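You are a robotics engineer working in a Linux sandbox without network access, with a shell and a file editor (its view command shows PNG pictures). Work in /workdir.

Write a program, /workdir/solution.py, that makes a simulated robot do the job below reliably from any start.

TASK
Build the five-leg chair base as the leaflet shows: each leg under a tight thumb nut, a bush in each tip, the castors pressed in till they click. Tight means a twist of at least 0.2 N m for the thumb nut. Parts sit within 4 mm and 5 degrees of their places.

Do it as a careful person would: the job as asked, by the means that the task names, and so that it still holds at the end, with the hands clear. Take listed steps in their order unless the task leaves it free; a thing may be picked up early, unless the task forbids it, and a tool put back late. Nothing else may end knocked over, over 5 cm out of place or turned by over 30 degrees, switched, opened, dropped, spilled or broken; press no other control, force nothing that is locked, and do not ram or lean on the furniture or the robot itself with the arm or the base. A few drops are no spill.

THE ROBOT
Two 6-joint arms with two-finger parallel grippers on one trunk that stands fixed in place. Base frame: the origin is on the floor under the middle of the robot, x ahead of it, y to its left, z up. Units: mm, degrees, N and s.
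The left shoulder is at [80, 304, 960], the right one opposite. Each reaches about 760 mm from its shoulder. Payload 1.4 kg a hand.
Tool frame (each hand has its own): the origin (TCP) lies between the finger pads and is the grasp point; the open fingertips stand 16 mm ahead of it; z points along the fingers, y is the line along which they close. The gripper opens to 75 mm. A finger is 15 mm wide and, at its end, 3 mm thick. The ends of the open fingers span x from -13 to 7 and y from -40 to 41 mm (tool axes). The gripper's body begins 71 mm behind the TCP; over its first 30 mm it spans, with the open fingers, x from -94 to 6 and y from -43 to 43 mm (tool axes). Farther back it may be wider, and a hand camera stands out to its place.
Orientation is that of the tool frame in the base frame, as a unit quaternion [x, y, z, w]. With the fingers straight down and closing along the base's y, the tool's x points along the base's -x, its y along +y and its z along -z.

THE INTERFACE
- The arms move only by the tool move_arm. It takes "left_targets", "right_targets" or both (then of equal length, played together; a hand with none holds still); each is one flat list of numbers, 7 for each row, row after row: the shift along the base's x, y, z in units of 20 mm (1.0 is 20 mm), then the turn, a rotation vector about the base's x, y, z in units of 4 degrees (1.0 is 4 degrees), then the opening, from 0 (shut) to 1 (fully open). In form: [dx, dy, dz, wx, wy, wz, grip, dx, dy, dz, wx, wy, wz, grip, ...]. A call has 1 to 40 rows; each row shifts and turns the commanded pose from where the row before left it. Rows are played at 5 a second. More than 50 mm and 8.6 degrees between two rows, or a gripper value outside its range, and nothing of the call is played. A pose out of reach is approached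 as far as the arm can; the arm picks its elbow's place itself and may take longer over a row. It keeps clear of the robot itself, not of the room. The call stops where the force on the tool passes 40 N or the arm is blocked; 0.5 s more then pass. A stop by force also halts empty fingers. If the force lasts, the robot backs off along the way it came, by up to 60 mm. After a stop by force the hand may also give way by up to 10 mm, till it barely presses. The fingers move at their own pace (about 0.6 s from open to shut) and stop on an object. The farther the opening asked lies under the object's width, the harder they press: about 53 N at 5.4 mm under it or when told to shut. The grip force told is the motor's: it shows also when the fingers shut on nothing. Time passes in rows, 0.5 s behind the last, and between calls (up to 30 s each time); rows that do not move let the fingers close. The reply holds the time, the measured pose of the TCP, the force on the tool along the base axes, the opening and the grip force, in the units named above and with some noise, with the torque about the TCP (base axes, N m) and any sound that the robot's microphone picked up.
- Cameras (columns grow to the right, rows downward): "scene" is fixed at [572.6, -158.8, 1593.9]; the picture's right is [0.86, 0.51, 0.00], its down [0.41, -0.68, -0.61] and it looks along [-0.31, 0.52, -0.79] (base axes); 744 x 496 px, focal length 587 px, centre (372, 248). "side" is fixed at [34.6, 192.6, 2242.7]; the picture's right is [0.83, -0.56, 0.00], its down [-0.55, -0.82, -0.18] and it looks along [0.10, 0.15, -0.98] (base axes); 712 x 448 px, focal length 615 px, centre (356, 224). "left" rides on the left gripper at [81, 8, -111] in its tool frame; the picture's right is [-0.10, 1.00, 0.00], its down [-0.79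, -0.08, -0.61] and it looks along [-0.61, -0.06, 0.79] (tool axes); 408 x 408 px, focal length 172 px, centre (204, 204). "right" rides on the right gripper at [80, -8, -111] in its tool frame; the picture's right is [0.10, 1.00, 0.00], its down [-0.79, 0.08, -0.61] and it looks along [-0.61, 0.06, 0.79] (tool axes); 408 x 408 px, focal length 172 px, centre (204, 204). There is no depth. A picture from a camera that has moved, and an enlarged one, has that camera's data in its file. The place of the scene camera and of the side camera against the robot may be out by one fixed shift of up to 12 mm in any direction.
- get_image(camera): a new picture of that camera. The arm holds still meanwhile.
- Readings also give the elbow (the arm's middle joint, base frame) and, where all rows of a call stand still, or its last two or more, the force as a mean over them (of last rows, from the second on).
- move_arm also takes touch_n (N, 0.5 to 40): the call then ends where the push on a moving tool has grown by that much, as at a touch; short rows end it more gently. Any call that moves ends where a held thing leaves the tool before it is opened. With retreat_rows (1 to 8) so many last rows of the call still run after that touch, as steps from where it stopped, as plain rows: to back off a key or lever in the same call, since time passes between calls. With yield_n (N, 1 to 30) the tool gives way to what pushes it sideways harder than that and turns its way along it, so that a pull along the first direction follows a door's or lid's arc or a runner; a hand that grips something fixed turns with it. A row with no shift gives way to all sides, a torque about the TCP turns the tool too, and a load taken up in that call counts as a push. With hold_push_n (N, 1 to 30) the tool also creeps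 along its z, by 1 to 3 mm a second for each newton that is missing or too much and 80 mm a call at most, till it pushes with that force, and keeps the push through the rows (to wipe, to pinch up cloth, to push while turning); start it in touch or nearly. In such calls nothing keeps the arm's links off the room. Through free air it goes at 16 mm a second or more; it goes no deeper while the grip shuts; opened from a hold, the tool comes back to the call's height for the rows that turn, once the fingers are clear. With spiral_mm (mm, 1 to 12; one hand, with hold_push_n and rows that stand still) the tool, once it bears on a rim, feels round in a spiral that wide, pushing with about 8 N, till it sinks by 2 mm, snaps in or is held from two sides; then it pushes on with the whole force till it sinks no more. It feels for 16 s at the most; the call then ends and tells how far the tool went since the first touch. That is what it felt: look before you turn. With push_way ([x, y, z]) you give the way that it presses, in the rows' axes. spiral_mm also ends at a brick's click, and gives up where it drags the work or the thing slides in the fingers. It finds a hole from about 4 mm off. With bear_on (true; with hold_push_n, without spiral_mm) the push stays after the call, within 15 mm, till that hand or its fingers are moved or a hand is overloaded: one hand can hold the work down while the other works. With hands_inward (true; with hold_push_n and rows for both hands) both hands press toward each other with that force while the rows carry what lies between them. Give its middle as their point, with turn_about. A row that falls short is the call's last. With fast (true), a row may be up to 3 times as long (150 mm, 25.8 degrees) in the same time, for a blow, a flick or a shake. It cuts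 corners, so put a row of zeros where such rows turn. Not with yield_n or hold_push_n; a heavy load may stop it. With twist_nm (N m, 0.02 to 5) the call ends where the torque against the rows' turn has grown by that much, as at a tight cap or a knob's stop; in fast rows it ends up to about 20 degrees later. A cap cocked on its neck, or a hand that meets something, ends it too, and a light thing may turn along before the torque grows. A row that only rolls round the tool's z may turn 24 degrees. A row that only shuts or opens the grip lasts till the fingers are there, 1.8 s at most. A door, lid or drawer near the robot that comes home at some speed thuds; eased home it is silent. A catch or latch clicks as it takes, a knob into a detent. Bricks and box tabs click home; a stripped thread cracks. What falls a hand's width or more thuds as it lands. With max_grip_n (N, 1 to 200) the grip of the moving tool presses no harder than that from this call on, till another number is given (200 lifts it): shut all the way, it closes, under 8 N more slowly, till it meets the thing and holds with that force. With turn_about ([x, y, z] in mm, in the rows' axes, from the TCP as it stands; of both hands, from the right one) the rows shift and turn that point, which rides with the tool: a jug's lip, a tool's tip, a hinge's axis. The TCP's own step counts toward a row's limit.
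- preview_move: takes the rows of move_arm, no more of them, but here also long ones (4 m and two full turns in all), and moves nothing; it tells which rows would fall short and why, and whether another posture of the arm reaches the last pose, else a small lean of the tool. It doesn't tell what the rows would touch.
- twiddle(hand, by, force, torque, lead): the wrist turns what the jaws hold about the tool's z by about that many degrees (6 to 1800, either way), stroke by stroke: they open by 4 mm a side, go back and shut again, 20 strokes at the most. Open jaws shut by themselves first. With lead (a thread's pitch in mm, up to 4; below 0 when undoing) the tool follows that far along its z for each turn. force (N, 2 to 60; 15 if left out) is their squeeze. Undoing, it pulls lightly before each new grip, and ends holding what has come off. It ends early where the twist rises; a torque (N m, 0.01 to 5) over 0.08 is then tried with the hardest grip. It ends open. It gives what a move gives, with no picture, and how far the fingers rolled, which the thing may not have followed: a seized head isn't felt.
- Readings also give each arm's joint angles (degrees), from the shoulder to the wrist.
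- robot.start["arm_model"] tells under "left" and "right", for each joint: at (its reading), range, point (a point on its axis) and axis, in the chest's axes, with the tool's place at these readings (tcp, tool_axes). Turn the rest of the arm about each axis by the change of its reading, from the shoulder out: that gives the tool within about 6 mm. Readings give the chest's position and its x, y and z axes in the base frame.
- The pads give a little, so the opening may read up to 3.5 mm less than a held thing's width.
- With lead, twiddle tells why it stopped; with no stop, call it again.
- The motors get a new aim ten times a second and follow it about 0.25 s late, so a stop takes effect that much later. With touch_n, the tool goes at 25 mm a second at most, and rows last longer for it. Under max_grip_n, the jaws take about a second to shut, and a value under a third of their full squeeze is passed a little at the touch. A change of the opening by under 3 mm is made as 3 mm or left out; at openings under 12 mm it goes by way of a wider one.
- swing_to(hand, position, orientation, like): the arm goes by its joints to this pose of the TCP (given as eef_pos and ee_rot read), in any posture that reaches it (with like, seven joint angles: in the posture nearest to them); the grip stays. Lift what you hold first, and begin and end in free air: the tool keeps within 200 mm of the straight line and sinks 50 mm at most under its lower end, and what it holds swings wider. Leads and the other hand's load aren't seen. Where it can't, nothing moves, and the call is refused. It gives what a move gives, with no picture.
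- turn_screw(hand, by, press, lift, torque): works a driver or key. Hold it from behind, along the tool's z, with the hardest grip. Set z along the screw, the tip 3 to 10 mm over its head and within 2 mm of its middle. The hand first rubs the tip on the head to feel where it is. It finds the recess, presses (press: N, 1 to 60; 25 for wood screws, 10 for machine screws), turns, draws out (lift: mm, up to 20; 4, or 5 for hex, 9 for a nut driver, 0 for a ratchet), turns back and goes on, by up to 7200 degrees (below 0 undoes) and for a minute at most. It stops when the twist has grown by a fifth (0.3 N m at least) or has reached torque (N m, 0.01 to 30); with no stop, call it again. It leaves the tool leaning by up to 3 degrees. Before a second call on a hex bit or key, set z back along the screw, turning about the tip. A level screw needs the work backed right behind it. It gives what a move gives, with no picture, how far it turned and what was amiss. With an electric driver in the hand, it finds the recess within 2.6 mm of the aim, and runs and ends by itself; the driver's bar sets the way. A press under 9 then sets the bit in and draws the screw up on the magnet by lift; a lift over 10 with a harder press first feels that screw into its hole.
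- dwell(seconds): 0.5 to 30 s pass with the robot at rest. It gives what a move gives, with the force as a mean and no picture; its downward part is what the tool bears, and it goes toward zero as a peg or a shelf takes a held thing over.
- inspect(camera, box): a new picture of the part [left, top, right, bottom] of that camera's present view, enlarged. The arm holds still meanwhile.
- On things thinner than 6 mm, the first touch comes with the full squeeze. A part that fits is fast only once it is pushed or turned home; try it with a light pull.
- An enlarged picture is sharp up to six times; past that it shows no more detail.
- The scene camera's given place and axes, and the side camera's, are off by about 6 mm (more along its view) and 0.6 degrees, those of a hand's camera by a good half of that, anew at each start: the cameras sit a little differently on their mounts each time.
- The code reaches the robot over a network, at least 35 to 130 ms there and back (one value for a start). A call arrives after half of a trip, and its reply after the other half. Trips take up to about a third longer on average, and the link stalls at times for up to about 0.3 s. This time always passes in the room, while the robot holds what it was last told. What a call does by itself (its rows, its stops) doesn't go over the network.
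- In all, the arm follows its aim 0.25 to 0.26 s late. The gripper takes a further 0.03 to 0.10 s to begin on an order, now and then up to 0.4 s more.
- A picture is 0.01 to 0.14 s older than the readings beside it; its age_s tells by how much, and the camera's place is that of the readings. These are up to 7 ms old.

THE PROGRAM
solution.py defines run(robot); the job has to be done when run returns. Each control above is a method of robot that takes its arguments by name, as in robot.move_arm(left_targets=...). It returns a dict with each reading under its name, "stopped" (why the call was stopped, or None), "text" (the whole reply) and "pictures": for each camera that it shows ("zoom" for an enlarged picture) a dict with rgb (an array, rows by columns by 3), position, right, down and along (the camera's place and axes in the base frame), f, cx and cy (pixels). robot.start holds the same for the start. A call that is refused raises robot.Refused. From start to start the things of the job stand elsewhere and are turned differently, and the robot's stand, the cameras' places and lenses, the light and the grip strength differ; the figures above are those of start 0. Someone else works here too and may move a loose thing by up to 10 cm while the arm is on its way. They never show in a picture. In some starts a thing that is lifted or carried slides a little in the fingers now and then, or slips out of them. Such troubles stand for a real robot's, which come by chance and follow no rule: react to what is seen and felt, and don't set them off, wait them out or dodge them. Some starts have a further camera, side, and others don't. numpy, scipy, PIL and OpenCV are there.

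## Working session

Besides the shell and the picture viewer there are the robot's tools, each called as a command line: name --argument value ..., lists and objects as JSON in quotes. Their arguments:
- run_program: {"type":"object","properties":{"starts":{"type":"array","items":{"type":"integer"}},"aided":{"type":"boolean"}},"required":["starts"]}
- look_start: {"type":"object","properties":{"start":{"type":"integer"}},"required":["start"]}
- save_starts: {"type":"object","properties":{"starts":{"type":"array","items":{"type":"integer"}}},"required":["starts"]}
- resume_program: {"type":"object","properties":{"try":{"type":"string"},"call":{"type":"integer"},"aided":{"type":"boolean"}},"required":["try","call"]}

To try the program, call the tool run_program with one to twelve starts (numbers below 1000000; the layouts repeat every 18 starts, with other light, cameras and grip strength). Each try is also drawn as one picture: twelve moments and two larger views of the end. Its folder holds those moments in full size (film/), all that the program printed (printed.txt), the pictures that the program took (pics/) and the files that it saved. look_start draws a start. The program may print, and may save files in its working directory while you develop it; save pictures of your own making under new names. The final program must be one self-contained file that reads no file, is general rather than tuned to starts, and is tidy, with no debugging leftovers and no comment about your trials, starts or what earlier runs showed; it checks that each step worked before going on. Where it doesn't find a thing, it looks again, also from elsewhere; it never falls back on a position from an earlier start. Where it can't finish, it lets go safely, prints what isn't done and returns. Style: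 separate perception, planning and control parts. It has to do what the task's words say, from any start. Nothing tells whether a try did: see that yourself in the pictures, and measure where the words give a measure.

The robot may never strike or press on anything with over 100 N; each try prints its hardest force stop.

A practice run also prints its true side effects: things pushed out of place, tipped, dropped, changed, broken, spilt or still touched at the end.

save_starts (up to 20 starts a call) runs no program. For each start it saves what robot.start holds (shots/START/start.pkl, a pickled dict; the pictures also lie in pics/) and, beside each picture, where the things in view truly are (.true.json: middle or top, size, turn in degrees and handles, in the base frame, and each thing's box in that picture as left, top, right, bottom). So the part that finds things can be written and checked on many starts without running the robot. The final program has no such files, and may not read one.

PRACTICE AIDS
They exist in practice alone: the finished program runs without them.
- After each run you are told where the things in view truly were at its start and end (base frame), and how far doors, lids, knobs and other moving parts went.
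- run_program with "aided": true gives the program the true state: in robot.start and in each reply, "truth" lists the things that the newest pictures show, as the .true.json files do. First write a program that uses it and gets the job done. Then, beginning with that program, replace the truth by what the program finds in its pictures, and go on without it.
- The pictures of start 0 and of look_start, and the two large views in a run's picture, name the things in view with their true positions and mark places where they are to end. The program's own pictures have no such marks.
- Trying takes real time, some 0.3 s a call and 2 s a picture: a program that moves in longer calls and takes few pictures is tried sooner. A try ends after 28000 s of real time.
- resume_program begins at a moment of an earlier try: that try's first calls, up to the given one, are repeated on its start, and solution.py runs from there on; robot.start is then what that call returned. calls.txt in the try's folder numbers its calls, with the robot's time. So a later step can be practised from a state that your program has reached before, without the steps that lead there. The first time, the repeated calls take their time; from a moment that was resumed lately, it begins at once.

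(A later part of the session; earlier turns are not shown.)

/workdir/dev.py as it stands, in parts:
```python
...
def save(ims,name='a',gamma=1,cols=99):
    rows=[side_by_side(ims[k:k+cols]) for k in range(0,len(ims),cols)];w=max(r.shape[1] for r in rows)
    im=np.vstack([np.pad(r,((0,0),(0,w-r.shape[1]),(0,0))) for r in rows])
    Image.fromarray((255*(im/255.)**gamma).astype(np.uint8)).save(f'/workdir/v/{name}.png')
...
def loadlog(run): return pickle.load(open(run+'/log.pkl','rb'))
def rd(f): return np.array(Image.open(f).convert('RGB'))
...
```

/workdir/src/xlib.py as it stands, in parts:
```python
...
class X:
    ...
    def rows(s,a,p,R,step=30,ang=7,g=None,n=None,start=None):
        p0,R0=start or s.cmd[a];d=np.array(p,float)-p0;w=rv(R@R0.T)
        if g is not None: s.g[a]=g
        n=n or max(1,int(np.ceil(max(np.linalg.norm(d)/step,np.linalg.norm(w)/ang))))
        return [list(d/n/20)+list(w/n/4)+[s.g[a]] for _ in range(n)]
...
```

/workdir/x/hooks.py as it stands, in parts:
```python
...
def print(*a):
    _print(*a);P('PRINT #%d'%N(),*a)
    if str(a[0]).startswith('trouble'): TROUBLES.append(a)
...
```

```bash
cd /workdir; sed -n 180,392p runs/044_start64/out.txt | cut -c1-170 | sed 's/\.0 / /g'
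```

```text
  held #753 0.72 [0.6 0.1 -0.5 -0.1 0.9 -0.0] 
  peck #755 IN aside [0 0.0] at [-0 0.5 13.9] h 7.9 end [0.3 0.5] Fz2 el98 [0.4 0.3 0.2] [-0 0.5 -0.1]
  sink #757 h3.4 [-0.3 0.1 0.1 0.2 -0.0] Fz10
  occupant #762 bush 0 0.87 home [-0.2 -0.3 0.9 -0.1 0 0.0] 
CK 762 t1806 cpu139
MOVE Pick bush [486 -66 761] t0 78/0.73 c1 l t10 J5-10 J6+108 el52 op42
  recheck #765 True 0.79 [0.9 -0.2 0 0 0 0.0] 
  lower #766 [1 0.1 0.7]
  grasp w22.7/24.1 [1 0 2.3 0 -0.2 0.0]
  held #770 0.81 [0.2 -0.3 -0.6 -0.1 0.3 -0.0] 
  dest 1 [311. 246. 774.] t0 l t10 J5-1 J6-4 el120
  held #774 0.75 [0.9 0.1 -1.2 -0.1 0.4 -0.0] 
  peck #776 IN aside [0 0.0] at [-1.1 0.4 12.6] h 9.6 end [0.1 0.0] Fz3 el121 [-0.2 -0.5 -0.0] [-1.1 0.4 -1.4]
  sink #778 h6 [1.4 -0.5 -0.1 -0.2 0.1] Fz10
  occupant #783 bush 1 0.79 NOT [-0.1 0.2 2.6 -0.1 0.1 -0.0] 
PRINT #783 trouble: the bush does not sit at its place
  occupant #789 bush 1 0.75 home [0.4 -0.2 0.4 0.3 0.3 -0.0] 
survey #798 1 missing [0, 0, 0, 0] weak ['bush [769 -96 752] t0 75/0.67']
CK 798 t1858 cpu144
MOVE Pick bush [419 -86 761] t0 55/0.72 c2 r t10 J5+7 J6-50 el71 op42
  recheck #802 True 0.90 [0.3 -0.3 0 0 0 0.0] 
  lower #804 [1.2 1.1 0.7] [0.4 -0.6 -0.2]
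  grasp w22.0/24.1 [-0.6 0 -0.1 0 0.4 0.0]
  held #808 0.86 [-1 0.2 0.2 -0.1 -0.2 0.0] 
  dest 2 [442.  68. 774.] t0 r t10 J5+9 J6-111 el52
  held #812 0.76 [0.7 -0.1 -0.7 0 0.9 0.0] 
  peck #814 -- aside [0 0.0] at [0.9 0 15.4] h 14.3 end [0.3 -0.0] Fz5 el51 [0.5 -0.8 -1.2] [0.9 0 1.4]
  peck #816 IN aside [-0.5 0.0] at [-0.7 0.9 15.3] h 8.3 end [-0.3 -0.0] Fz3 el52 [-0.2 0.9 1.3]
  sink #818 h6.4 [-0.6 -0 -0.3 -0.2 -0.3] Fz6
  occupant #823 bush 2 0.86 home [0 -0.3 0.9 0.3 -0.5 -0.0] 
CK 823 t1906 cpu146
MOVE Pick bush [538 -65 761] t0 89/0.78 c7 l t30 J5-25 J6-54 el37 op42
  recheck #827 True 0.89 [-0 -0.3 0 0 0 0.0] 
  !! move_arm #830 stopped in row 6 (left hand): the force on the tool passed its limit at 40 N (the readings are from after the stop); the commanded pose is now the meas
  !! move_arm #832 stopped in row 11 (left hand): the force on the tool passed its limit at 40 N (the readings are from after the stop); the commanded pose is now the mea
  lower #833 [-1.8 2.4 -7.4] [-1 1.4 -9.6]
PRINT #833 trouble: the left arm was stopped in row 11 (left hand): the force on the tool passed its limit at 40 N (the readings are from after the stop); the commanded p
survey #845 1 missing [0, 0, 0, 0] weak ['bush [769 -96 752] t0 75/0.67']
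CK 845 t1957 cpu149
MOVE Pick bush [526 -67 761] t0 85/0.76 c7 l t30 J5-30 J6+102 el41 op42
  recheck #849 True 0.84 [0.2 -0.3 0 0 0 0.0] 
  lower #856 [-2.7 2.2 -7.9] [-3.5 0.9 -7.8] [-4 0.5 -7.5] [2.6 0.2 -5.8] [-0.6 1.4 -7.1] [-1.2 0.5 -7.0] [3.3 -1.6 2.1]
  grasp w22.7/24.1 [-2.2 0 2.6 -0 -0 -0.0]
  held #860 0.84 [5.8 -0.7 1.4 1.1 2.9 0.6] 
  dest 4 [651. 357. 774.] t0 l t27 J5-27 J6+107 el43
  held #864 0.86 [0.4 0 -0.6 0 0.1 0.0] 
  held #867 0.82 [0.1 -0 -0.2 0 0.1 0.0] 
  held #870 0.87 [-0 0 -0 0 -0 0.0] 
  peck #872 -- aside [0 0.0] at [-0.2 -2 13.7] h 12.5 end [0.9 -2.8] Fz4 el31 [-1.7 0.3 -5.5] [-1.8 0 -7.3] [-0.2 0.6 -6.6] [-0.2 -2 -0.3]
  peck #874 -- aside [0 0.5] at [0.7 -0.5 12.9] h 12.8 end [2.4 -1.6] Fz4 el29 [0.7 -1 -1.1]
  !! move_arm #875 stopped in row 7 (left hand): the force on the tool passed its limit at 40 N (the readings are from after the stop); the commanded pose is now the meas
  !! move_arm #877 stopped in row 10 (left hand): the force on the tool passed its limit at 40 N (the readings are from after the stop); the commanded pose is now the mea
PRINT #878 trouble: the left arm was stopped in row 10 (left hand): the force on the tool passed its limit at 40 N (the readings are from after the stop); the commanded p
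  held #883 0.81 [-0.1 -0 0.1 0 -0.1 0.0] 
  dest None [325. 101. 742.] t0 l t27 J5+7 J6-15 el79
  held #886 0.81 [-0.4 -0 0.5 0 -0.1 0.0] 
  lower #887 [-0.2 -1 0.4]
  recheck #892 True 0.83 [2.3 0.5 0 0 0 0.0] 
  occupant #895 bush 4 0.25 home [-0.2 0.3 -1 -1 0 -0.0] 
  occupant #898 bush 4 0.20 home [0 0.1 -0.8 0.3 0.3 -0.0] 
survey #907 1 missing [0, 0, 0, 0] weak ['bush [769 -96 752] t0 75/0.67']
CK 907 t2093 cpu155
MOVE Pick bush [327 100 762] t0 85/0.83 c6 l t30 J5+7 J6-15 el75 op42
  recheck #910 True 0.86 [-0.1 1.7 1.4 1.3 0.3 -0.1] 
  lower #911 [0.2 0.6 0.0]
  grasp w22.7/24.1 [-0.9 0 0.5 0 -0 -0.0]
  held #915 0.81 [-0.6 -0.3 -0.1 0 -0.2 0.0] 
  dest 4 [652. 357. 774.] t0 l t30 J5-30 J6+107 el48
  held #920 0.85 [0.5 0.1 -0.6 0 0.2 0.0] 
  peck #922 IN aside [0 0.0] at [-0.5 0 13.6] h 6.2 end [0.4 0.5] Fz5 el45 [-1.6 0.6 -2.2] [-0.5 0 -0.4]
  sink #924 h5.3 [0.9 1.1 -0.3 -0.2 0.1] Fz4
  occupant #929 bush 4 0.96 home [1.1 0.7 0.7 -0.2 0.9 0.0] 
CK 929 t2135 cpu158
MOVE Pick castor [ 658 -136  798] t2 129/0.85 c4 r t31 J5-5 J6+14 el40 op67
  recheck #933 True 0.77 [-0.6 -0 0.7 0.8 0.7 0.5] 
  lower #937 [5.7 -3.5 1.5] [3.5 -3.1 -1.7] [2.4 -2.6 1.0] [-0.1 -1.1 -2.8]
  grasp w51.9/48.6 [1.2 0 -1.1 0 1.6 0.0]
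  held #941 0.78 [0.4 -3.9 -1.1 9.7 3.2 0.9] 
  dest None [343. -25. 760.] t47 r t16 J5+6 J6-62 el65
  held #944 0.90 [-4.9 1.1 8.7 -4.5 -14.4 -2.1] 
  dest None [398. -19. 760.] t47 r t27 J5+24 J6-73 el63
  lower #948 [3.7 -3.4 1.6] [1.6 -3.1 1.5] [1.5 -0.4 1.6]
  recheck #953 True 0.85 [-1.4 0.7 -1.2 -0.8 -0.2 1.9] 
CK 953 t2197 cpu166
MOVE Drag bush [769 -96 752] t0 75/0.67 c51 r t61 J5-3 J6+88 el24 op0
  recheck #957 True 0.84 [0.2 0.7 0 0 0 0.0] 
  recheck #964 True 0.77 [2.9 24.2 10.5 43.6 63.7 -50.5] 
  drag plan [-24.2 -43.8] went [-21 -18.9 10.5 43.6 63.7 -50.5] [5 -3.9 -7.6] [3 -5.4 -1.2]
CK 964 t2227 cpu169
MOVE Drag bush [ 756 -131  749] t74 93/0.77 c9 r t53 J5-3 J6+88 el33 op0
  recheck #967 True 0.69 [-0.3 1.2 0 0 0 1.6] 
  recheck #974 False 0.69 [-2 1.7 0 -0 -0 0.1] 
  drag plan [-26 -42.7] went [-28.4 -39.8 0 0 0 1.8] [2.7 -8 -5.4] [4.1 -5.4 2.9]
PRINT #974 trouble: the bush did not follow the fingers
survey #985 1 missing [0, 0, 1, 0] weak []
survey #993 1 missing [0, 0, 0, 0] weak ['bush [ 754 -129  750] t77 52/0.62', 'castor [ 546 -147  796] t156 55/0.64']
CK 993 t2296 cpu183
MOVE Drag bush [ 754 -129  750] t77 52/0.62 c8 r t53 J5-3 J6+88 el37 op0
  recheck #996 True 0.72 [-5.1 3.2 -1.7 2.7 -8.8 -0.1] 
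  drag plan [-25.9 -42.8] went [-5.1 3.2 -1.7 2.7 -8.8 -0.1] 
CK 996 t2311 cpu186
MOVE Drag bush [ 748 -126  749] t75 70/0.72 c13 r t50 J5-3 J6+88 el34 op0
  recheck #999 True 0.70 [2.4 -1 0 0 0 -0.2] 
  recheck #1006 True 0.91 [21.6 -1.2 14.1 102.9 -62.7 -78.9] 
  drag plan [-25.1 -24.4] went [-1.1 -26.6 14.1 103.1 -62.6 -79.0] [-0.9 -1.8 -3.7] [1 -0.6 0.9]
CK 1006 t2329 cpu189
MOVE Drag bush [ 738 -137  740] t180 103/0.91 c12 r t48 J5-3 J6+88 el36 op0
  recheck #1009 True 0.88 [-3.5 -2.2 0 0 0 0.0] 
  recheck #1016 True 0.93 [5.3 5.4 0 0 0 0.0] 
  drag plan [-14.2 -48.0] went [-12.4 -44.8 0 0 0 0.0] [-1.2 -1.1 -2.2] [0.5 -1.7 -0.1]
CK 1016 t2349 cpu192
MOVE Pick bush [ 726 -181  740] t180 104/0.93 c65 r t44 J5-4 J6-11 el33 op35
  recheck #1019 True 0.91 [1.7 2.3 0 0 0 0.0] 
  lower #1025 [-4.4 -2.6 -4.5] [1.9 0 1.3] [-1.8 0.2 -3.9] [-2.8 0.4 -4.4] [3.5 1.1 5.5] [-0.1 -1.6 -0.6]
  grasp w14.8/16.7 [3.8 0 0.3 0 3 0.0]
  held #1029 0.85 [-3.4 0 0.9 0.2 0.8 -0.2] 
  dest None [470.  -6. 764.] t180 r t44 J5+17 J6+20 el107
  held #1032 0.94 [-0.2 0.1 0.5 0.1 0.1 -0.1] 
  lower #1034 [1.4 0.6 1.4] [0.9 0.6 1.1]
  recheck #1039 True 0.81 [6 3 0 0 0 0.0] 
CK 1039 t2398 cpu195
MOVE Pick bush [477  -2 746] t180 104/0.81 c40 l t40 J5-7 J6-9 el109 op35
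  recheck #1043 True 0.57 [-10.6 -8 0 0 0 0.0] 
  grasp w34.7/16.7 replan
CK 1043 t2413 cpu198
MOVE Pick bush [466 -10 746] t180 104/0.57 c40 l t40 J5-5 J6-7 el111 op35
  recheck #1046 True 0.59 [0.3 0.9 0 0 0 0.0] 
  lower #1048 [1.5 -0.5 0.9] [0.1 0.1 0.2]
  grasp w15.3/16.7 [0.9 0 0.9 -0 0.3 -0.0]
  held #1052 0.79 [-0.7 -0.2 1.2 -0 0.1 0.0] 
  dest None [351. 564. 763.] t107 l t32 J5+22 J6-44 el64
  held #1056 0.81 [-0.7 -0.1 1.7 0 1.2 -0.0] 
  lower #1057 [0.6 -0.1 0.8]
  recheck #1062 True 0.81 [15.5 2 -13.5 6 29.7 6.8] 
CK 1062 t2447 cpu203
MOVE Pick bush [349 569 755] t77 104/0.81 c12 l t37 J5-36 J6+107 el126 op42
  recheck #1065 True 0.69 [-9.3 1.1 -0.6 -0.3 -2 -1.6] 
  grasp w42.3/24.1 replan
CK 1065 t2457 cpu204
MOVE Pick bush [339 570 753] t79 104/0.69 c15 l t29 J5-29 J6+105 el123 op42
  recheck #1068 True 0.72 [4 1.1 0 -0 0 -0.4] 
  lower #1069 [-0.6 1.3 0.2]
  grasp w22.7/24.1 [0.4 -0 0.9 -0 -0 -0.0]
  held #1073 0.75 [0.5 0.1 -0.2 -0.2 5.4 0.5] 
  dest 3 [650. 138. 774.] t0 l t55 J5+23 J6+17 el93
PRINT #1078 trouble: the hub does not show
  held #1083 0.86 [-1.1 -0.1 1.5 -0.1 0.8 0.2] 
  dest None [334. 569. 742.] t0 l t56 J5-23 J6-17 el153
  held #1086 0.79 [0.4 0.1 0 -0.1 1.1 0.2] 
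  lower #1087 [-0.1 1.1 0.9]
  recheck #1092 True 0.90 [-3 3.9 0 0 0 0.0] 
PRINT #1097 trouble: the hub is not where it was
  occupant #1103 bush 3 0.25 home [0.3 -0.9 -0.7 0.6 0.2 0.0] 
  occupant #1106 bush 3 0.20 home [0.9 -0.1 0.5 0.6 1.4 0.0] 
survey #1115 1 missing [0, 0, 0, 0] weak ['castor [ 546 -147  796] t156 55/0.64']
CK 1115 t2540 cpu211
MOVE Pick bush [330 574 762] t0 104/0.90 c6 l t30 J5-2 J6-5 el131 op42
  recheck #1118 True 0.86 [-1.9 -1.1 0 0 0 0.0] 
  lower #1119 [0.7 0.9 0.2]
  grasp w21.8/24.1 [0.7 0 -0 0 0.1 0.0]
  held #1123 0.84 [-0.3 -0.3 -0 0.2 0.3 -0.1] 
  dest 3 [630. 125. 774.] t0 l t30 J5+2 J6+3 el64
  held #1127 0.83 [0.6 0 -0.9 -0 0.3 0.0] 
  held #1130 0.84 [-0.4 -0.1 0.5 0 -0.2 -0.0] 
  peck #1132 -- aside [0 0.0] at [-1.2 -1.3 17.2] h 16.7 end [3.8 -2.0] Fz7 el62 [-1.2 0.8 -2.7] [1.7 -0 3.6] [-1.2 -1.3 3.2]
  peck #1134 -- aside [0.5 0.0] at [3 -0.3 17.2] h 16.7 end [5.1 -0.7] Fz6 el61 [2.5 -0.3 3.2]
  held #1137 0.78 [0.5 0.1 -0.6 -0.1 0.3 0.1] 
  peck #1139 -- aside [0 0.0] at [0.5 -2.2 20.8] h 20.3 end [5 -2.8] Fz6 el62 [-1.7 1.5 -1.8] [0.5 -2.2 6.8]
  peck #1141 -- aside [0 0.5] at [3 0.2 21.0] h 20.4 end [5 -0.4] Fz7 el62 [3 -0.3 7.0]
  held #1144 0.85 [0.1 0 -0.2 -0 0.2 0.0] 
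  peck #1146 -- aside [0 0.5] at [2.5 -0.9 22.7] h 22.4 end [5.2 -1.2] Fz8 el64 [-1.8 1.3 1.2] [2.5 -1.4 8.7]
  peck #1148 -- aside [-0.5 0.5] at [1.1 0.1 22.9] h 22.4 end [4.7 -0.5] Fz9 el65 [1.6 -0.4 8.9]
  held #1151 0.80 [0 0 -0 0 0.1 -0.0] 
  peck #1153 -- aside [-1 0.5] at [1.7 0.5 25.1] h 24.9 end [4.2 -0.2] Fz9 el66 [-2.3 1.6 1.1] [2.7 -0 11.1]
  peck #1155 -- aside [-1 0.5] at [0.7 -1.5 25.6] h 24.7 end [3.6 -2.3] Fz8 el67 [1.7 -2 11.6]
  held #1158 0.86 [-0.1 -0 0.1 -0 0.1 0.0] 
  held #1161 0.88 [0 0 -0 -0 0 0.0] 
  held #1164 0.87 [0.2 0.1 -0.2 -0.1 0.1 0.1] 
  peck #1166 -- aside [-1 0.5] at [1.9 -2.3 21.2] h 20.1 end [2.3 -2.8] Fz8 el63 [-2.5 1 1.3] [-3.4 2.1 -0.6] [-0.4 0.1 0.6] [2.9 -2.8 7.2]
  peck #1168 -- aside [-1 1.0] at [-0.4 1.9 20.9] h 20.4 end [3.9 0.6] Fz8 el65 [0.6 0.9 6.9]
  held #1171 0.81 [0 0 -0.1 -0 -0 0.0] 
  peck #1173 -- aside [-1.5 0.5] at [-0 -1 19.7] h 19.2 end [3.6 -1.7] Fz7 el64 [-2.6 0.8 -0.3] [1.5 -1.5 5.7]
  peck #1175 -- aside [-2 0.5] at [-1.2 0.9 19.5] h 18.8 end [1.5 0.4] Fz6 el65 [0.8 0.4 5.5]
  held #1178 0.85 [-0.1 -0 0 0 0 -0.0] 
  peck #1180 -- aside [-2.5 0.5] at [-0.9 -0.4 19.6] h 19.3 end [0.8 -1.1] Fz7 el65 [-1.6 0.9 -0.1] [1.6 -0.9 5.6]
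  peck #1182 -- aside [-3 1.0] at [-3.1 1.5 19.7] h 19.1 end [-0 0.4] Fz8 el66 [-0.1 0.5 5.7]
PRINT #1182 trouble: the bush does not find its way in
  held #1187 0.85 [-0.6 -0 0.7 0 -0.3 -0.0] 
  dest None [326.  29. 742.] t0 l t31 J5+1 J6+1 el136
  held #1190 0.91 [0.2 0 -0.4 -0.1 -0.1 0.0] 
  lower #1191 [0.3 -0.3 0.3]
  recheck #1196 True 0.87 [5.7 -0.2 0 -0 0 -0.0] 
PRINT #1201 trouble: the hub is not where it was
  occupant #1207 bush 3 0.07 home [-0.1 0.4 1 -0.3 -0 -0.0] 
  occupant #1210 bush 3 0.09 home [-0.5 -0.3 1.5 0 -0.5 -0.0] 
survey #1219 1 missing [0, 0, 0, 0] weak ['castor [ 546 -147  796] t156 55/0.64']
CK 1219 t2725 cpu221
MOVE Pick bush [332  28 762] t0 104/0.87 c7 l t30 J5+0 J6+1 el134 op42
  recheck #1222 True 0.83 [-7.4 6.5 0 -0 0 -0.0] 
  grasp w41.9/24.1 replan
CK 1222 t2732 cpu222
MOVE Pick bush [324  35 762] t0 104/0.83 c6 l t30 J5+0 J6+1 el136 op42
  recheck #1225 True 0.88 [-0.4 -0.5 0 -0 0 -0.0] 
  lower #1226 [0.4 -0.3 0.3]
  grasp w21.8/24.1 [1.3 0 0.1 0 0.1 0.0]
  held #1230 0.81 [-0.5 -0 -0.2 -0.4 0.7 0.1] 
  dest 3 [635. 128. 774.] t0 l t31 J5-4 J6-5 el63
PRINT #1234 trouble: the leg does not show under the bush
  held #1239 0.84 [-0.5 -0.1 0.7 -0 -0.1 0.0] 
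  dest None [326.  29. 742.] t0 l t31 J5+0 J6+1 el136
  held #1242 0.89 [0.3 0.1 -0.6 -0 0 0.0] 
  lower #1243 [0.2 0.2 0.8]
  recheck #1248 True 0.86 [1.5 4.6 0 -0 0 0.0] 
```

```bash
cd /workdir; ls runs/044_start64/ | grep -E 'o1(0[6-9]|1[0-9])' | tr '\n' ' '; ls runs/044_start64 | grep -v -E '^(o[0-9]|ck_)'; cat dev.py | head -90; cat mont.py
```

```text
o1062_obs.jpg o1065_obs.jpg o1068_obs.jpg o1073_held.jpg o1083_held.jpg o1086_held.jpg o1092_obs.jpg o1095_obs.jpg o1097_obs.jpg o1103_obs.jpg o1103_occ.jpg o1106_obs.jpg o1106_occ.jpg o1111_obs.jpg o1114_obs.jpg o1118_obs.jpg o1123_held.jpg o1127_held.jpg o1130_held.jpg o1137_held.jpg o1144_held.jpg o1151_held.jpg o1158_held.jpg o1161_held.jpg o1164_held.jpg o1171_held.jpg o1178_held.jpg o1187_held.jpg o1190_held.jpg o1196_obs.jpg o1199_obs.jpg calls.txt
film
film.png
log.pkl
out.txt
pics
printed.txt
solution.py
import glob,pickle,numpy as np,cv2,os,json,sys
from PIL import Image
_src=''.join(open(f).read() for f in sorted(glob.glob('/workdir/m/*.py')))+'\n'+open('/workdir/devrun.py').read()
_f='/workdir/v/_all.py';open(_f,'w').write(_src)
exec(compile(_src,_f,'exec'))
P=print
def save(ims,name='a',gamma=1,cols=99):
    rows=[side_by_side(ims[k:k+cols]) for k in range(0,len(ims),cols)];w=max(r.shape[1] for r in rows)
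    im=np.vstack([np.pad(r,((0,0),(0,w-r.shape[1]),(0,0))) for r in rows])
    Image.fromarray((255*(im/255.)**gamma).astype(np.uint8)).save(f'/workdir/v/{name}.png')
def rundir(start,run='*'): return sorted(glob.glob(f'/workdir/runs/{run}_start{start}'))[-1]
def loadlog(run): return pickle.load(open(run+'/log.pkl','rb'))
def rd(f): return np.array(Image.open(f).convert('RGB'))
def truth_of(s):
    T={}
    for f in glob.glob(f'/workdir/shots/{s%18}/pics/*.true.json')+glob.glob(f'/workdir/shots/{s%18+18}/pics/*.true.json'):
        for t in json.load(open(f))['things']: T[(t['name'],tuple(t['centre']))]=t
    return list(T.values())
def start_of(s): return pickle.load(open(f'/workdir/shots/{s}/start.pkl','rb'))
_cams={}
def mkview(d):
    v=View(d,_cams.setdefault(d['pose'].tobytes(),Camera(d['pose'])));v.hidden=d['hidden'];return v
def tiles_of(s):
    W,out=undump(sorted(glob.glob(f'/workdir/runs/*_start{s}/tiles.pkl'))[-1]);W.scene.settle();return W,out
_idx={};_logs={}
def pic(run,n):
    d=f'/workdir/runs/{run}'
    if run not in _idx:
        _logs[run]=loadlog(d);_idx[run]=[(f,json.load(open(f))) for f in glob.glob(d+'/pics/*.json') if 'true' not in f]
    base=0 if _logs[run][0][2]['time_s']<1 else min(int(f.split('ck_')[1][:-4]) for f in glob.glob(d+'/ck_*'))
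    name,p=list(_logs[run][n-base][2]['pictures'].items())[0]
    f=min(_idx[run],key=lambda e:abs(np.array(e[1]['position'])-p['position']).sum()+abs(e[1]['f']-p['f'])+abs(e[1]['cx']-p['cx'])+abs(e[1]['cy']-p['cy'])+50*abs(e[1].get('age_s',0)-p.get('age_s',0)))[0]
    return dict(p,rgb=rd(f[:-4]+'png'))
def job_before(run,n):
    k=max(k for k in(int(f.split('ck_')[1][:-4]) for f in glob.glob(f'/workdir/runs/{run}/ck_*')) if k<=n)
    J=undump(f'/workdir/runs/{run}/ck_{k}.pkl');J.scene.settle();return J
def views_at(run,n,side='left',J=None):
    "the views of the observation that ended at call n, with the arm as it was"
    J=J or job_before(run,n);pic(run,n);L=_logs[run];m=n
    base=0 if L[0][2]['time_s']<1 else min(int(f.split('ck_')[1][:-4]) for f in glob.glob(f'/workdir/runs/{run}/ck_*'))
    while L[m-base][0]!='get_image': m-=1
    side=L[m-base][1]['camera'];arm=J.shop.arms[side];k=m
    while 'left_eef_pos' not in L[k-base][2]: k-=1
    arm.take_readings(L[k-base][2]);arm.correction=np.eye(4)
    w=arm.view(pic(run,m));return J,arm,[w]+[arm.view(pic(run,k),w.camera) for k in range(m+1,n+1)]
import sys
from PIL import Image
def mont(files,out,cols=3,scale=1):
    I=[Image.open(f).convert('RGB') if isinstance(f,str) else Image.fromarray(f) for f in files]
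    I=[i.resize((int(i.width*scale),int(i.height*scale)),Image.LANCZOS) if scale!=1 else i for i in I]
    w=max(i.width for i in I);h=max(i.height for i in I);rows=(len(I)+cols-1)//cols
    W=Image.new('RGB',(w*min(cols,len(I)),h*rows))
    for k,i in enumerate(I): W.paste(i,((k%cols)*w,(k//cols)*h))
    W.save(out)
if __name__=='__main__':
    mont(sys.argv[4:],sys.argv[1],int(sys.argv[2]),float(sys.argv[3]))
```

```bash
cd /workdir; r=runs/044_start64; python -c "
from dev import *
save([rd('$r/o%s.jpg'%n) for n in ('1073_held','1103_obs','1127_held','1158_held')],cols=2)
"; python -c "
from PIL import Image; print(Image.open('/workdir/v/a.png').size)"; grep -n -i -E 'moved|someone|side effect' $r/printed.txt | head; cat devrun.py | head -70
```

```text
(1632, 816)
import pickle,time,traceback,re,os,io
np.set_printoptions(precision=2,suppress=True,linewidth=250)
cv2.setNumThreads(1)
BASE=0
class Logged:
    def __init__(s,robot):
        s.r=robot;s.start=robot.start;s.Refused=robot.Refused;s.log=[('start',{},s.slim(robot.start))];s.last=dict(robot.start)
    def slim(s,r):
        r=dict(r)
        if 'pictures' in r: r['pictures']={k:{a:b for a,b in dict(p).items() if a!='rgb'} for k,p in r['pictures'].items()}
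        return r
    def __getattr__(s,name):
        if name.startswith('_'): raise AttributeError(name)
        def call(**k):
            try: r=getattr(s.r,name)(**k)
            except s.Refused as e:
                s.log.append((name,k,{'refused':str(e)}));P('REFUSED',name,str(e)[:200]);raise
            s.log.append((name,k,s.slim(r)));s.last.update(r)
            if r.get('stopped') or 'heard' in r['text']: P('  !!',name,'#%d'%N(),r.get('stopped'),[l for l in extra(r) if 'heard' in l])
            return r
        return call
_out=[]
def P(*v):
    if not _out: _out.append(open('out.txt','w',buffering=1))
    _out[0].write(' '.join(map(str,v))+'\n')
def N(): return BASE+len(R.log)-1
def extra(r): return [l for l in r['text'].split('\n') if not re.match(r'(left_|right_|chest|time_s)',l)]
class Pk(pickle.Pickler):
    def persistent_id(s,o):
        if isinstance(o,type) and globals().get(o.__name__) is o and o.__module__==Body.__module__: return 'c:'+o.__name__
        if isinstance(o,Logged): return 'r:'
        if isinstance(o,Shape):
            for k,v in SHAPES.items():
                if v is o: return 's:'+k
        if isinstance(o,Relief): return 'n:'
class Un(pickle.Unpickler):
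    def persistent_load(s,p): return {'c':lambda:globals()[p[2:]],'r':lambda:globals().get('R'),'s':lambda:SHAPES[p[2:]],'n':lambda:None}[p[0]]()
def dump(name,obj):
    with open(name,'wb') as f: Pk(f).dump(obj)
def undump(name): return Un(open(name,'rb')).load()
def checkpoint(W): dump('ck_%d.pkl'%N(),W);P('CK',N(),'t%.0f'%R.last['time_s'],'cpu%.0f'%time.process_time())
def restore(run,n):
    global BASE
    import glob
    BASE=n;W=undump(glob.glob(f'/workdir/runs/{run}_*/ck_{n}.pkl')[0]);W.scene.settle();return W
def overlay(view,bodies,scale=1,screens=(),mask=False):
    im=view.rgb.copy()
    if mask: im[view.hidden>0]=(im[view.hidden>0]*.7+np.array([0,50,0])).astype(np.uint8)
    im=cv2.resize(im,None,fx=scale,fy=scale,interpolation=cv2.INTER_CUBIC);S=[s for b in list(bodies)+list(screens) for s in b.solids()]
    col={'board':(0,255,255),'hub':(255,0,255),'leg':(0,255,0),'nut':(255,0,0),'bush':(0,0,255),'castor':(255,255,0)}
    for b in bodies:
        Q,_=visible_edges(view,b,S)
        for u in view.project(transform(b.pose,Q))*scale-.5: cv2.circle(im,(int(u[0]*16),int(u[1]*16)),14,col.get(b.kind,(255,0,0)),-1,cv2.LINE_AA,4)
    return im
def side_by_side(ims):
    h=max(i.shape[0] for i in ims);return np.hstack([np.pad(i,((0,h-i.shape[0]),(0,0),(0,0))) for i in ims])
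def snap(tag,views,bodies): cv2.imwrite(f'o{N():04d}_{tag}.jpg',side_by_side([overlay(v,bodies) for v in views])[...,::-1])
def after(cls,name):
    def deco(f):
        old=getattr(cls,name) if cls else globals()[name]
        def new(*a,**k):
            r=old(*a,**k);f(r,*a,**k);return r
        setattr(cls,name,new) if cls else globals().__setitem__(name,new)
    return deco
def run(robot):
    global R
    R=Logged(robot)
    try: main(R)
    except Exception: P(traceback.format_exc());print(traceback.format_exc()[-400:])
    finally: pickle.dump(R.log,open('log.pkl','wb'));P('END t%.0f cpu%.0f'%(R.last['time_s'],time.process_time()))
```

View /workdir/v/a.png

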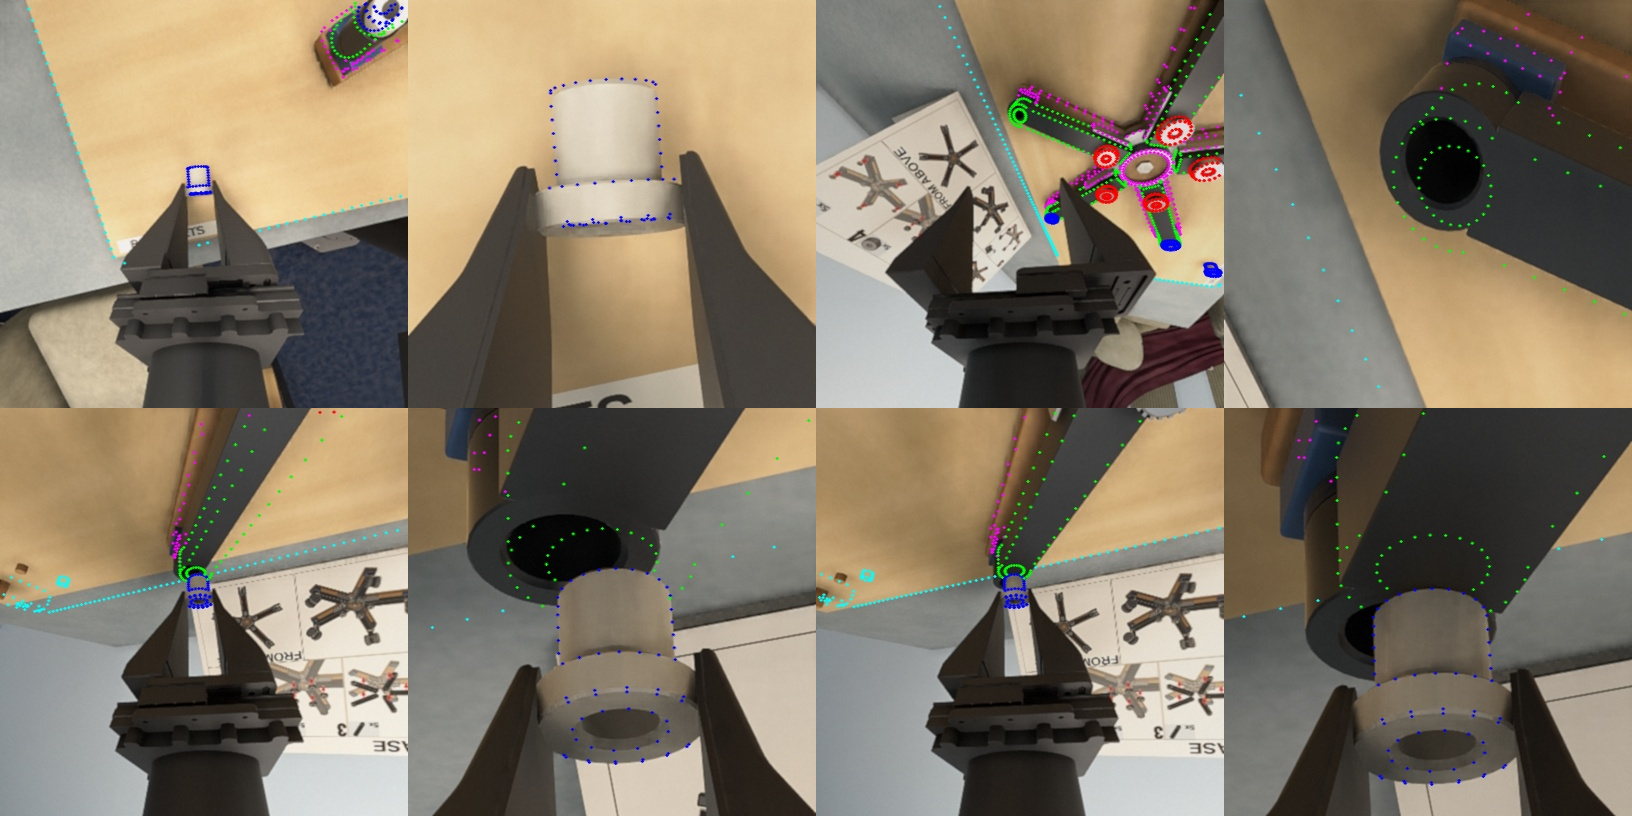

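```bash
cd /workdir; python - <<'E'
from dev import *
L=loadlog('runs/044_start64');last=None
for n,(name,k,r) in enumerate(L):
    for t in r.get('truth',[]) or []:
        if 'hub' in t['name'] or 'jig' in t['name']:
            s=str({a:b for a,b in t.items() if a not in('box','size')})
            key=(t['name'],tuple(np.round(t['centre'])))
            if last is None: last={}
            if last.get(t['name'])!=key: print(n,s[:200]);last[t['name']]=key
E
```

```text
0 {'name': 'base hub', 'centre': [490.0, 250.0, 779.0], 'yaw': -90.0, 'tilt': 0, 'foot_top_z': [749.0, 809.0]}
117 {'name': 'base hub', 'centre': [488.0, 250.0, 779.0], 'yaw': -90.0, 'tilt': 0, 'foot_top_z': [749.0, 809.0]}
118 {'name': 'base hub', 'centre': [479.0, 252.0, 779.0], 'yaw': -90.0, 'tilt': 0, 'foot_top_z': [749.0, 809.0]}
495 {'name': 'base hub', 'centre': [479.0, 253.0, 779.0], 'yaw': -90.0, 'tilt': 0, 'foot_top_z': [749.0, 809.0]}
496 {'name': 'base hub', 'centre': [479.0, 252.0, 779.0], 'yaw': -90.0, 'tilt': 0, 'foot_top_z': [749.0, 809.0]}
497 {'name': 'base hub', 'centre': [479.0, 253.0, 779.0], 'yaw': -90.0, 'tilt': 0, 'foot_top_z': [749.0, 809.0]}
942 {'name': 'base hub', 'centre': [458.0, 244.0, 779.0], 'yaw': -93.0, 'tilt': 0, 'foot_top_z': [749.0, 809.0]}
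```

View /workdir/runs/044_start64/film.png

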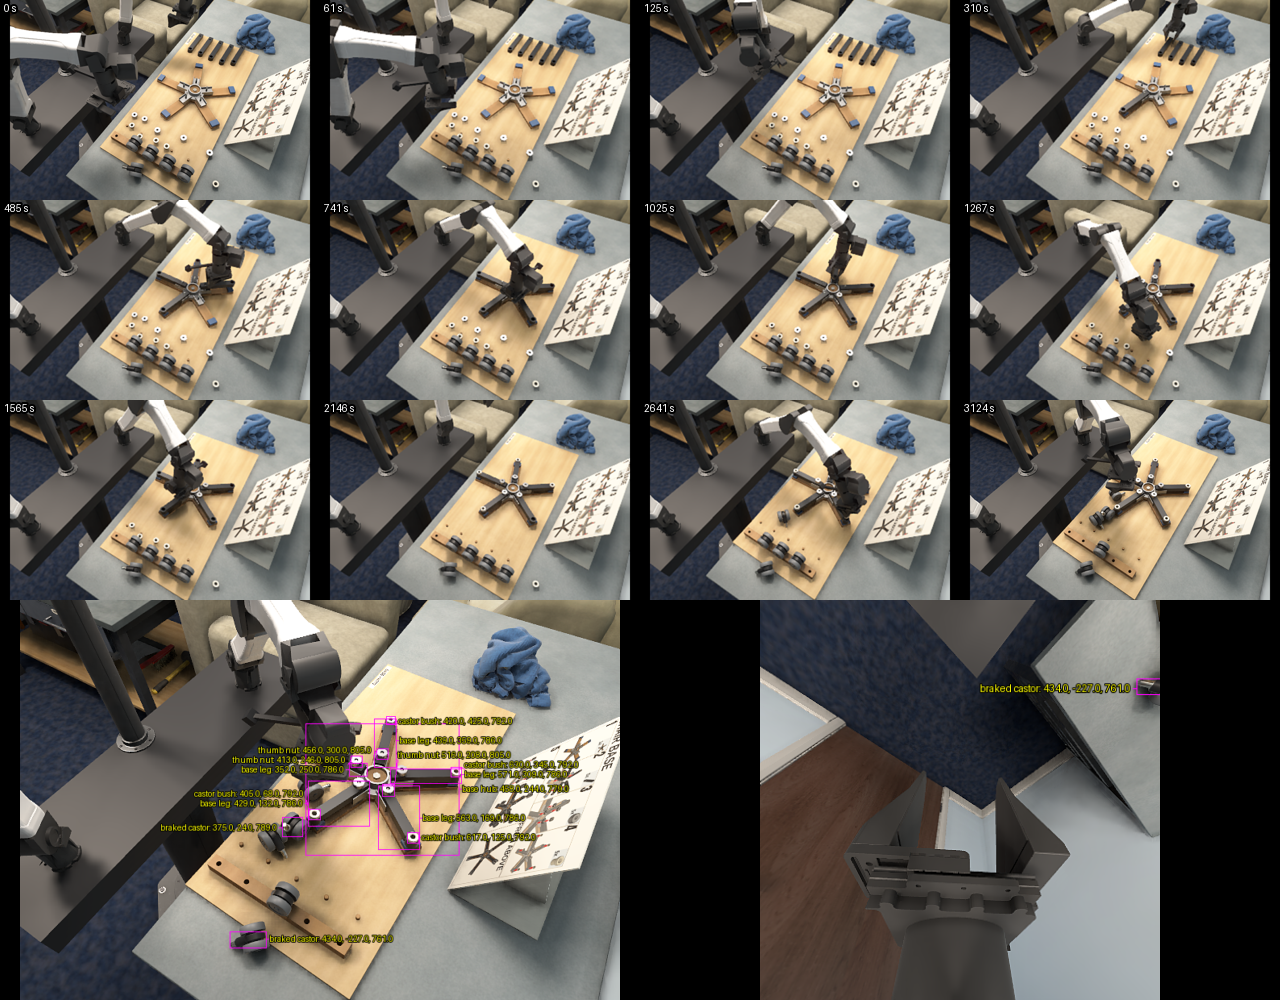

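```bash
cd /workdir; python - <<'E'
from dev import *
L=loadlog('runs/044_start64')
for n in range(922,945):
    name,k,r=L[n]
    h=[t['centre'] for t in r.get('truth',[]) or [] if 'hub' in t['name']]
    legs=[t['centre'] for t in r.get('truth',[]) or [] if 'leg' in t['name']]
    s=[x for x in('left','right') if x+'_targets' in k]
    print(n,name,s,len(k.get((s or [''])[0]+'_targets',[]))//7,r.get('left_eef_pos'),r.get('left_contact_force'),h,legs[:2])
E
```

```text
922 move_arm ['left'] 5 [643.9, 365.8, 822.8] [4.2, 2.6, 4.8] [[479.0, 253.0, 779.0]] [[454.0, 140.0, 786.0], [372.0, 253.0, 786.0]]
923 move_arm ['left'] 3 [643.1, 369.3, 820.7] [-7.9, -4.1, 7.1] [[479.0, 253.0, 779.0]] [[454.0, 140.0, 786.0], [372.0, 253.0, 786.0]]
924 move_arm ['left'] 3 [643.8, 366.8, 821.9] [3.8, 2.6, 4.0] [[479.0, 253.0, 779.0]] [[454.0, 140.0, 786.0], [372.0, 253.0, 786.0]]
925 move_arm ['left'] 2 [643.8, 366.7, 824.4] [1.8, 1.7, 0.6] [[479.0, 253.0, 779.0]] [[454.0, 140.0, 786.0], [372.0, 253.0, 786.0]]
926 move_arm ['left'] 3 [643.4, 367.0, 824.6] [-4.7, -2.3, -0.4] [[479.0, 253.0, 779.0]] [[454.0, 140.0, 786.0], [372.0, 253.0, 786.0]]
927 move_arm ['left'] 6 [643.2, 368.9, 855.6] [3.5, 1.3, -3.0] [[479.0, 253.0, 779.0]] [[454.0, 140.0, 786.0], [372.0, 253.0, 786.0]]
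928 get_image [] 0 None None [[479.0, 253.0, 779.0]] [[454.0, 140.0, 786.0], [372.0, 253.0, 786.0]]
929 inspect [] 0 None None [[479.0, 253.0, 779.0]] [[454.0, 140.0, 786.0], [372.0, 253.0, 786.0]]
930 move_arm ['left'] 19 [185.4, 518.8, 1018.6] [2.9, 3.0, 3.1] [[479.0, 253.0, 779.0]] [[454.0, 140.0, 786.0], [372.0, 253.0, 786.0]]
931 move_arm ['right'] 25 [184.5, 518.7, 1018.2] [3.0, 4.6, 3.0] [[479.0, 253.0, 779.0]] [[454.0, 140.0, 786.0], [372.0, 253.0, 786.0]]
932 get_image [] 0 None None [[479.0, 253.0, 779.0]] [[454.0, 140.0, 786.0], [372.0, 253.0, 786.0]]
933 inspect [] 0 None None [[479.0, 253.0, 779.0]] [[454.0, 140.0, 786.0], [372.0, 253.0, 786.0]]
934 move_arm ['right'] 15 [184.2, 518.6, 1018.0] [1.5, 2.3, 1.8] [[479.0, 253.0, 779.0]] [[454.0, 140.0, 786.0], [372.0, 253.0, 786.0]]
935 move_arm ['right'] 14 [184.1, 518.5, 1017.9] [1.3, 3.4, 0.9] [[479.0, 253.0, 779.0]] [[454.0, 140.0, 786.0], [372.0, 253.0, 786.0]]
936 move_arm ['right'] 14 [184.0, 518.3, 1017.8] [2.3, 2.8, 2.6] [[479.0, 253.0, 779.0]] [[454.0, 140.0, 786.0], [372.0, 253.0, 786.0]]
937 move_arm ['right'] 14 [183.8, 518.5, 1017.7] [2.4, 2.2, 2.2] [[479.0, 253.0, 779.0]] [[454.0, 140.0, 786.0], [372.0, 253.0, 786.0]]
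938 move_arm ['right'] 3 [183.8, 518.4, 1017.7] [1.5, 2.9, 1.9] [[479.0, 253.0, 779.0]] [[454.0, 140.0, 786.0], [372.0, 253.0, 786.0]]
939 move_arm ['right'] 9 [183.7, 518.4, 1017.6] [2.2, 2.5, 1.3] [[479.0, 253.0, 779.0]] [[454.0, 140.0, 786.0], [372.0, 253.0, 786.0]]
940 get_image [] 0 None None [[479.0, 253.0, 779.0]] [[454.0, 140.0, 786.0], [372.0, 253.0, 786.0]]
941 inspect [] 0 None None [[479.0, 253.0, 779.0]] [[454.0, 140.0, 786.0], [372.0, 253.0, 786.0]]
942 move_arm ['right'] 37 [183.4, 518.1, 1017.5] [1.6, 2.7, 0.9] [[458.0, 244.0, 779.0]] [[429.0, 133.0, 786.0], [352.0, 250.0, 786.0]]
943 get_image [] 0 None None [[458.0, 244.0, 779.0]] [[429.0, 133.0, 786.0], [352.0, 250.0, 786.0]]
944 inspect [] 0 None None [[458.0, 244.0, 779.0]] [[429.0, 133.0, 786.0], [352.0, 250.0, 786.0]]
```

```bash
cd /workdir; cat m/50_space.py; sed -n 95,125p m/70_looking.py
```

```text
# =============================================================================
# Planning: free space and routes
# =============================================================================

class Relief:
    """The height of whatever stands at each place of a grid."""

    CELL, CORNER, SIZE = 2.0, np.array([-400.0, -800.0]), np.array([700, 1000])

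    def __init__(self, heights):
        self.heights = np.broadcast_to(np.float32(heights), self.SIZE).copy()
        self._widened = {}

    def _cells(self, points):
        return np.clip(np.round((points[..., :2] - self.CORNER) / self.CELL), 0, self.SIZE - 1).astype(int)

    def plus(self, bodies):
        relief = Relief(self.heights)
        for solid in (solid for body in bodies for solid in body.solids()):
            middle, reach = solid[0][:3, 3], abs(solid[0][:3, :3]) @ solid[1]
            low, high = self._cells(middle - reach), self._cells(middle + reach) + 1
            rows, columns = grid(np.arange(low[0], high[0]), np.arange(low[1], high[1]))
            starts = np.c_[self.CORNER + self.CELL * np.c_[rows, columns], np.zeros(len(rows))]
            enter, leave = crossing(solid, starts, np.tile(UP, (len(rows), 1)))
            relief.heights[rows, columns] = np.maximum(relief.heights[rows, columns], leave * (leave > enter))
        return relief

    def top(self, points, margin=0):
        """The greatest height within margin of each point."""
        if margin not in self._widened:
            across = 2 * int(margin / self.CELL) + 1
            disc = cv2.getStructuringElement(cv2.MORPH_ELLIPSE, (across, across))
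            self._widened[margin] = cv2.dilate(self.heights, disc)
        cells = self._cells(points)
        return self._widened[margin][cells[..., 0], cells[..., 1]]

    def gap(self, poses, points, margin):
        """How far the points, at each of the poses, are above all within margin of them."""
        placed = transform(poses, points)
        return (placed[..., 2] - self.top(placed, margin)).min(-1)


def joint_line(start, goal, step=6.5):
    count = int(abs(goal - start).max() / step) + 1
    return start + np.linspace(0, 1, count + 1)[1:, None] * (goal - start)


def one_way_down(side, joints, point, drop):
    """Turns of the joints, none of them small, that together take a point on the tool straight down by drop."""
    wanted, freedom = np.array([0.7, 1.7, 1.7, 0.0, 0.0, 1.2]), np.array([0.01, 1, 1, 20, 20, 0.01])
    slopes = jacobian(side, joints, point)[:3]
    return wanted + freedom * (slopes.T @ np.linalg.solve(slopes * freedom @ slopes.T, -drop * UP - slopes @ wanted))


def raised(errors, tool, heights):
    """The poses that high over a tool pose, each drawn in as far as it takes not to stretch the elbow more."""
    inward = unit((shoulder(errors.side) - tool[:3, 3]) * [1, 1, 0])
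    tools = shift(z=np.asarray(heights))[..., None, :, :] @ shift(*np.outer(inward, np.arange(0, 60, 1.5))) @ tool
    elbows = np.minimum(errors.joints_for(tools)[..., 2], min(errors.joints_for(tool)[2], STRETCHED))
    return np.take_along_axis(tools, elbows.argmax(-1)[..., None, None, None], -3)[..., 0, :, :]


def plan_route(errors, start, goal, points, relief):
    """Joint readings that take the hand (its points, tool frame) up, across and down, no higher than needed."""
    def rise(joints, height):
        tool = errors.links(joints)[-1]
        lift = height - transform(tool, points)[:, 2].min()
        if lift < 3:
            return joints[None]
        lifts = np.linspace(0, lift, int(lift / 22) + 2)[1:]
        return np.r_[[joints], within_limits(errors.joints_for(raised(errors, tool, lifts)))]

    for height in relief.heights.min() + np.arange(40, 320, 20):
        up, down = rise(start, height), rise(goal, height)[::-1]
        for via in (down[0], np.r_[up[-1, 0], down[0, 1:]], np.r_[down[0, 0], up[-1, 1:]]):
            dense = np.r_[joint_line(up[-1], via, 2), joint_line(via, down[0], 2)]
            if relief.gap(errors.links(dense)[-1], points, 20).min() > 14:
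                return np.r_[up[1:], joint_line(up[-1], via), joint_line(via, down[0]), down[1:]]
    raise Trouble("there is no free way for the arm")


def hand_pose(side, reach, swing, height, roll=0.0, tilt=0.0, tilt_way=0.0):
    """A tool pose by its place round the shoulder; the fingers tilt outward, or tilt_way from that."""
    foot = shoulder(side) * [1, 1, 0]
    return (shift(*foot) @ turn_z(swing) @ shift(reach, 0, height) @ turn_z(tilt_way) @ turn_y(-tilt)
            @ turn_z(roll - tilt_way) @ FINGERS_DOWN)
            again = number >= len(TOUR)
            if again and good >= 7:
                break
            lean = np.clip((length(away[:2]) - 450) / 8, 0, 25) * (reach < 500)
            height += scene.level + 40 * again
            tool = hand_pose(arm.side, reach + 5 * lean, heading(away) + swing, height, *turns)
            tool = nudge(np.r_[0, 0, 0, lean * unit(np.cross(away, UP))], tool[:3, 3]) @ tool
            if scene.relief().gap(tool, arm.points(), 30) < 10:
                continue
            self.travel(arm, tool, FULL_OPENING, 3)
            good += self._sight(arm)
        if good < 4:
            raise Trouble(f"the {arm.side} hand's camera does not make out the board")

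    def _sight(self, arm):
        picture, errors, hub = arm.picture(), arm.errors, self.scene.hub
        view = View(picture, Camera(errors.mount()))
        fit = Fit([view], [Body("fingers", np.eye(4), finger_shape(arm.width))], {view.camera: loosely(6, 1)})
        if fit.support() > 0.7:
            errors.learn(np.full(6, np.nan), np.zeros(6), view.camera.pose, fit.covariance(view.camera))
        view, bodies, screens = arm.view(picture), [self.scene.board, hub], [self.scene.mount]
        self.hide_arms(view, but=arm)
        fit = find_camera(view, bodies, errors.camera_covariance(arm.joints, arm.sense), screens)
        if fit.support() < 0.5 or sum(fit.seen.values()) < 80:
            return False
        fit = Fit([view], bodies, {view.camera: loosely(5, 1), hub: sliding(0.5, 0.1)}, (4, 3, 2, 2), screens)
        errors.learn(arm.joints, arm.sense, view.camera.pose, fit.covariance(view.camera))
        return True

    def get_ready(self):
        self.locate()
```

```bash
cd /workdir; python - <<'E'
from dev import *
L=loadlog('runs/044_start64')
r0=L[939][2];k=L[942][1];rows=np.array(k['right_targets']).reshape(-1,7)
print(r0['right_eef_pos'],r0['right_joint angles'],L[942][2]['right_eef_pos'],L[942][2]['right_joint angles'])
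p=np.array(r0['right_eef_pos'])+np.cumsum(rows[:,:3]*20,0)
print(p.round().astype(int).tolist())
for n in (939,942):
    print([(t['name'][-6:],t['centre'],t['tilt'],t['foot_top_z']) for t in L[n][2]['truth'] if 'castor' in t['name'] and 'bush' not in t['name']])
print(L[942][2]['text'][-600:])
E
```

```text
[629.5, -135.6, 811.8] [13.6, 68.0, 0.0, 39.7, 43.8, 83.4, 9.5] [326.5, -4.5, 807.6] [55.6, 55.9, 0.0, 66.0, 74.2, 94.6, -64.2]
[[629, -134, 825], [624, -137, 845], [619, -139, 865], [605, -142, 875], [597, -144, 895], [586, -132, 891], [575, -120, 888], [564, -109, 885], [553, -99, 883], [542, -90, 881], [531, -81, 878], [519, -73, 877], [508, -65, 875], [497, -57, 874], [486, -50, 873], [474, -43, 872], [463, -37, 871], [452, -31, 871], [441, -25, 871], [430, -19, 871], [420, -14, 871], [409, -9, 871], [398, -4, 872], [388, 0, 872], [377, 4, 873], [366, 8, 874], [356, 12, 874], [345, 16, 875], [335, 19, 876], [335, 19, 876], [322, 3, 841], [319, 0, 824], [319, 0, 805], [318, 0, 786], [317, -1, 768], [317, -1, 768], [317, -1, 768]]
[('castor', [444.0, -219.0, 761.0], 43, [718.0, 803.0]), ('castor', [416.0, -131.0, 788.0], 3, [751.0, 825.0])]
[('castor', [434.0, -227.0, 761.0], 43, [718.0, 803.0]), ('castor', [378.0, -136.0, 788.0], 3, [751.0, 825.0])]
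.0, 98.4, 75.5, 89.3, -6.4]
left_elbow: [61.9, 303.9, 1224.1]
right_eef_pos: [326.5, -4.5, 807.6]
right_ee_rot: [0.859, -0.491, 0.029, 0.142]
right_contact_force: [-0.3, -0.7, 3.3]
right_mean force: [0.36, -0.01, 2.33]
right_moment: [-0.06, 0.1, -0.02]
right_grip_width: 49.6
right_finger_force: 54.0
right_joint angles: [55.6, 55.9, 0.0, 66.0, 74.2, 94.6, -64.2]
right_elbow: [195.0, -103.0, 1108.1]
right joints allow a turn about the tool's z of: [190.0, -50.0]
chest position: [0.0, -0.1, 959.9]
chest axes: [[1.0, 0.0, 0.0], [0.0, 1.0, 0.0], [0.0, 0.0, 1.0]]
stops so far: 4, the hardest at 40 N
```

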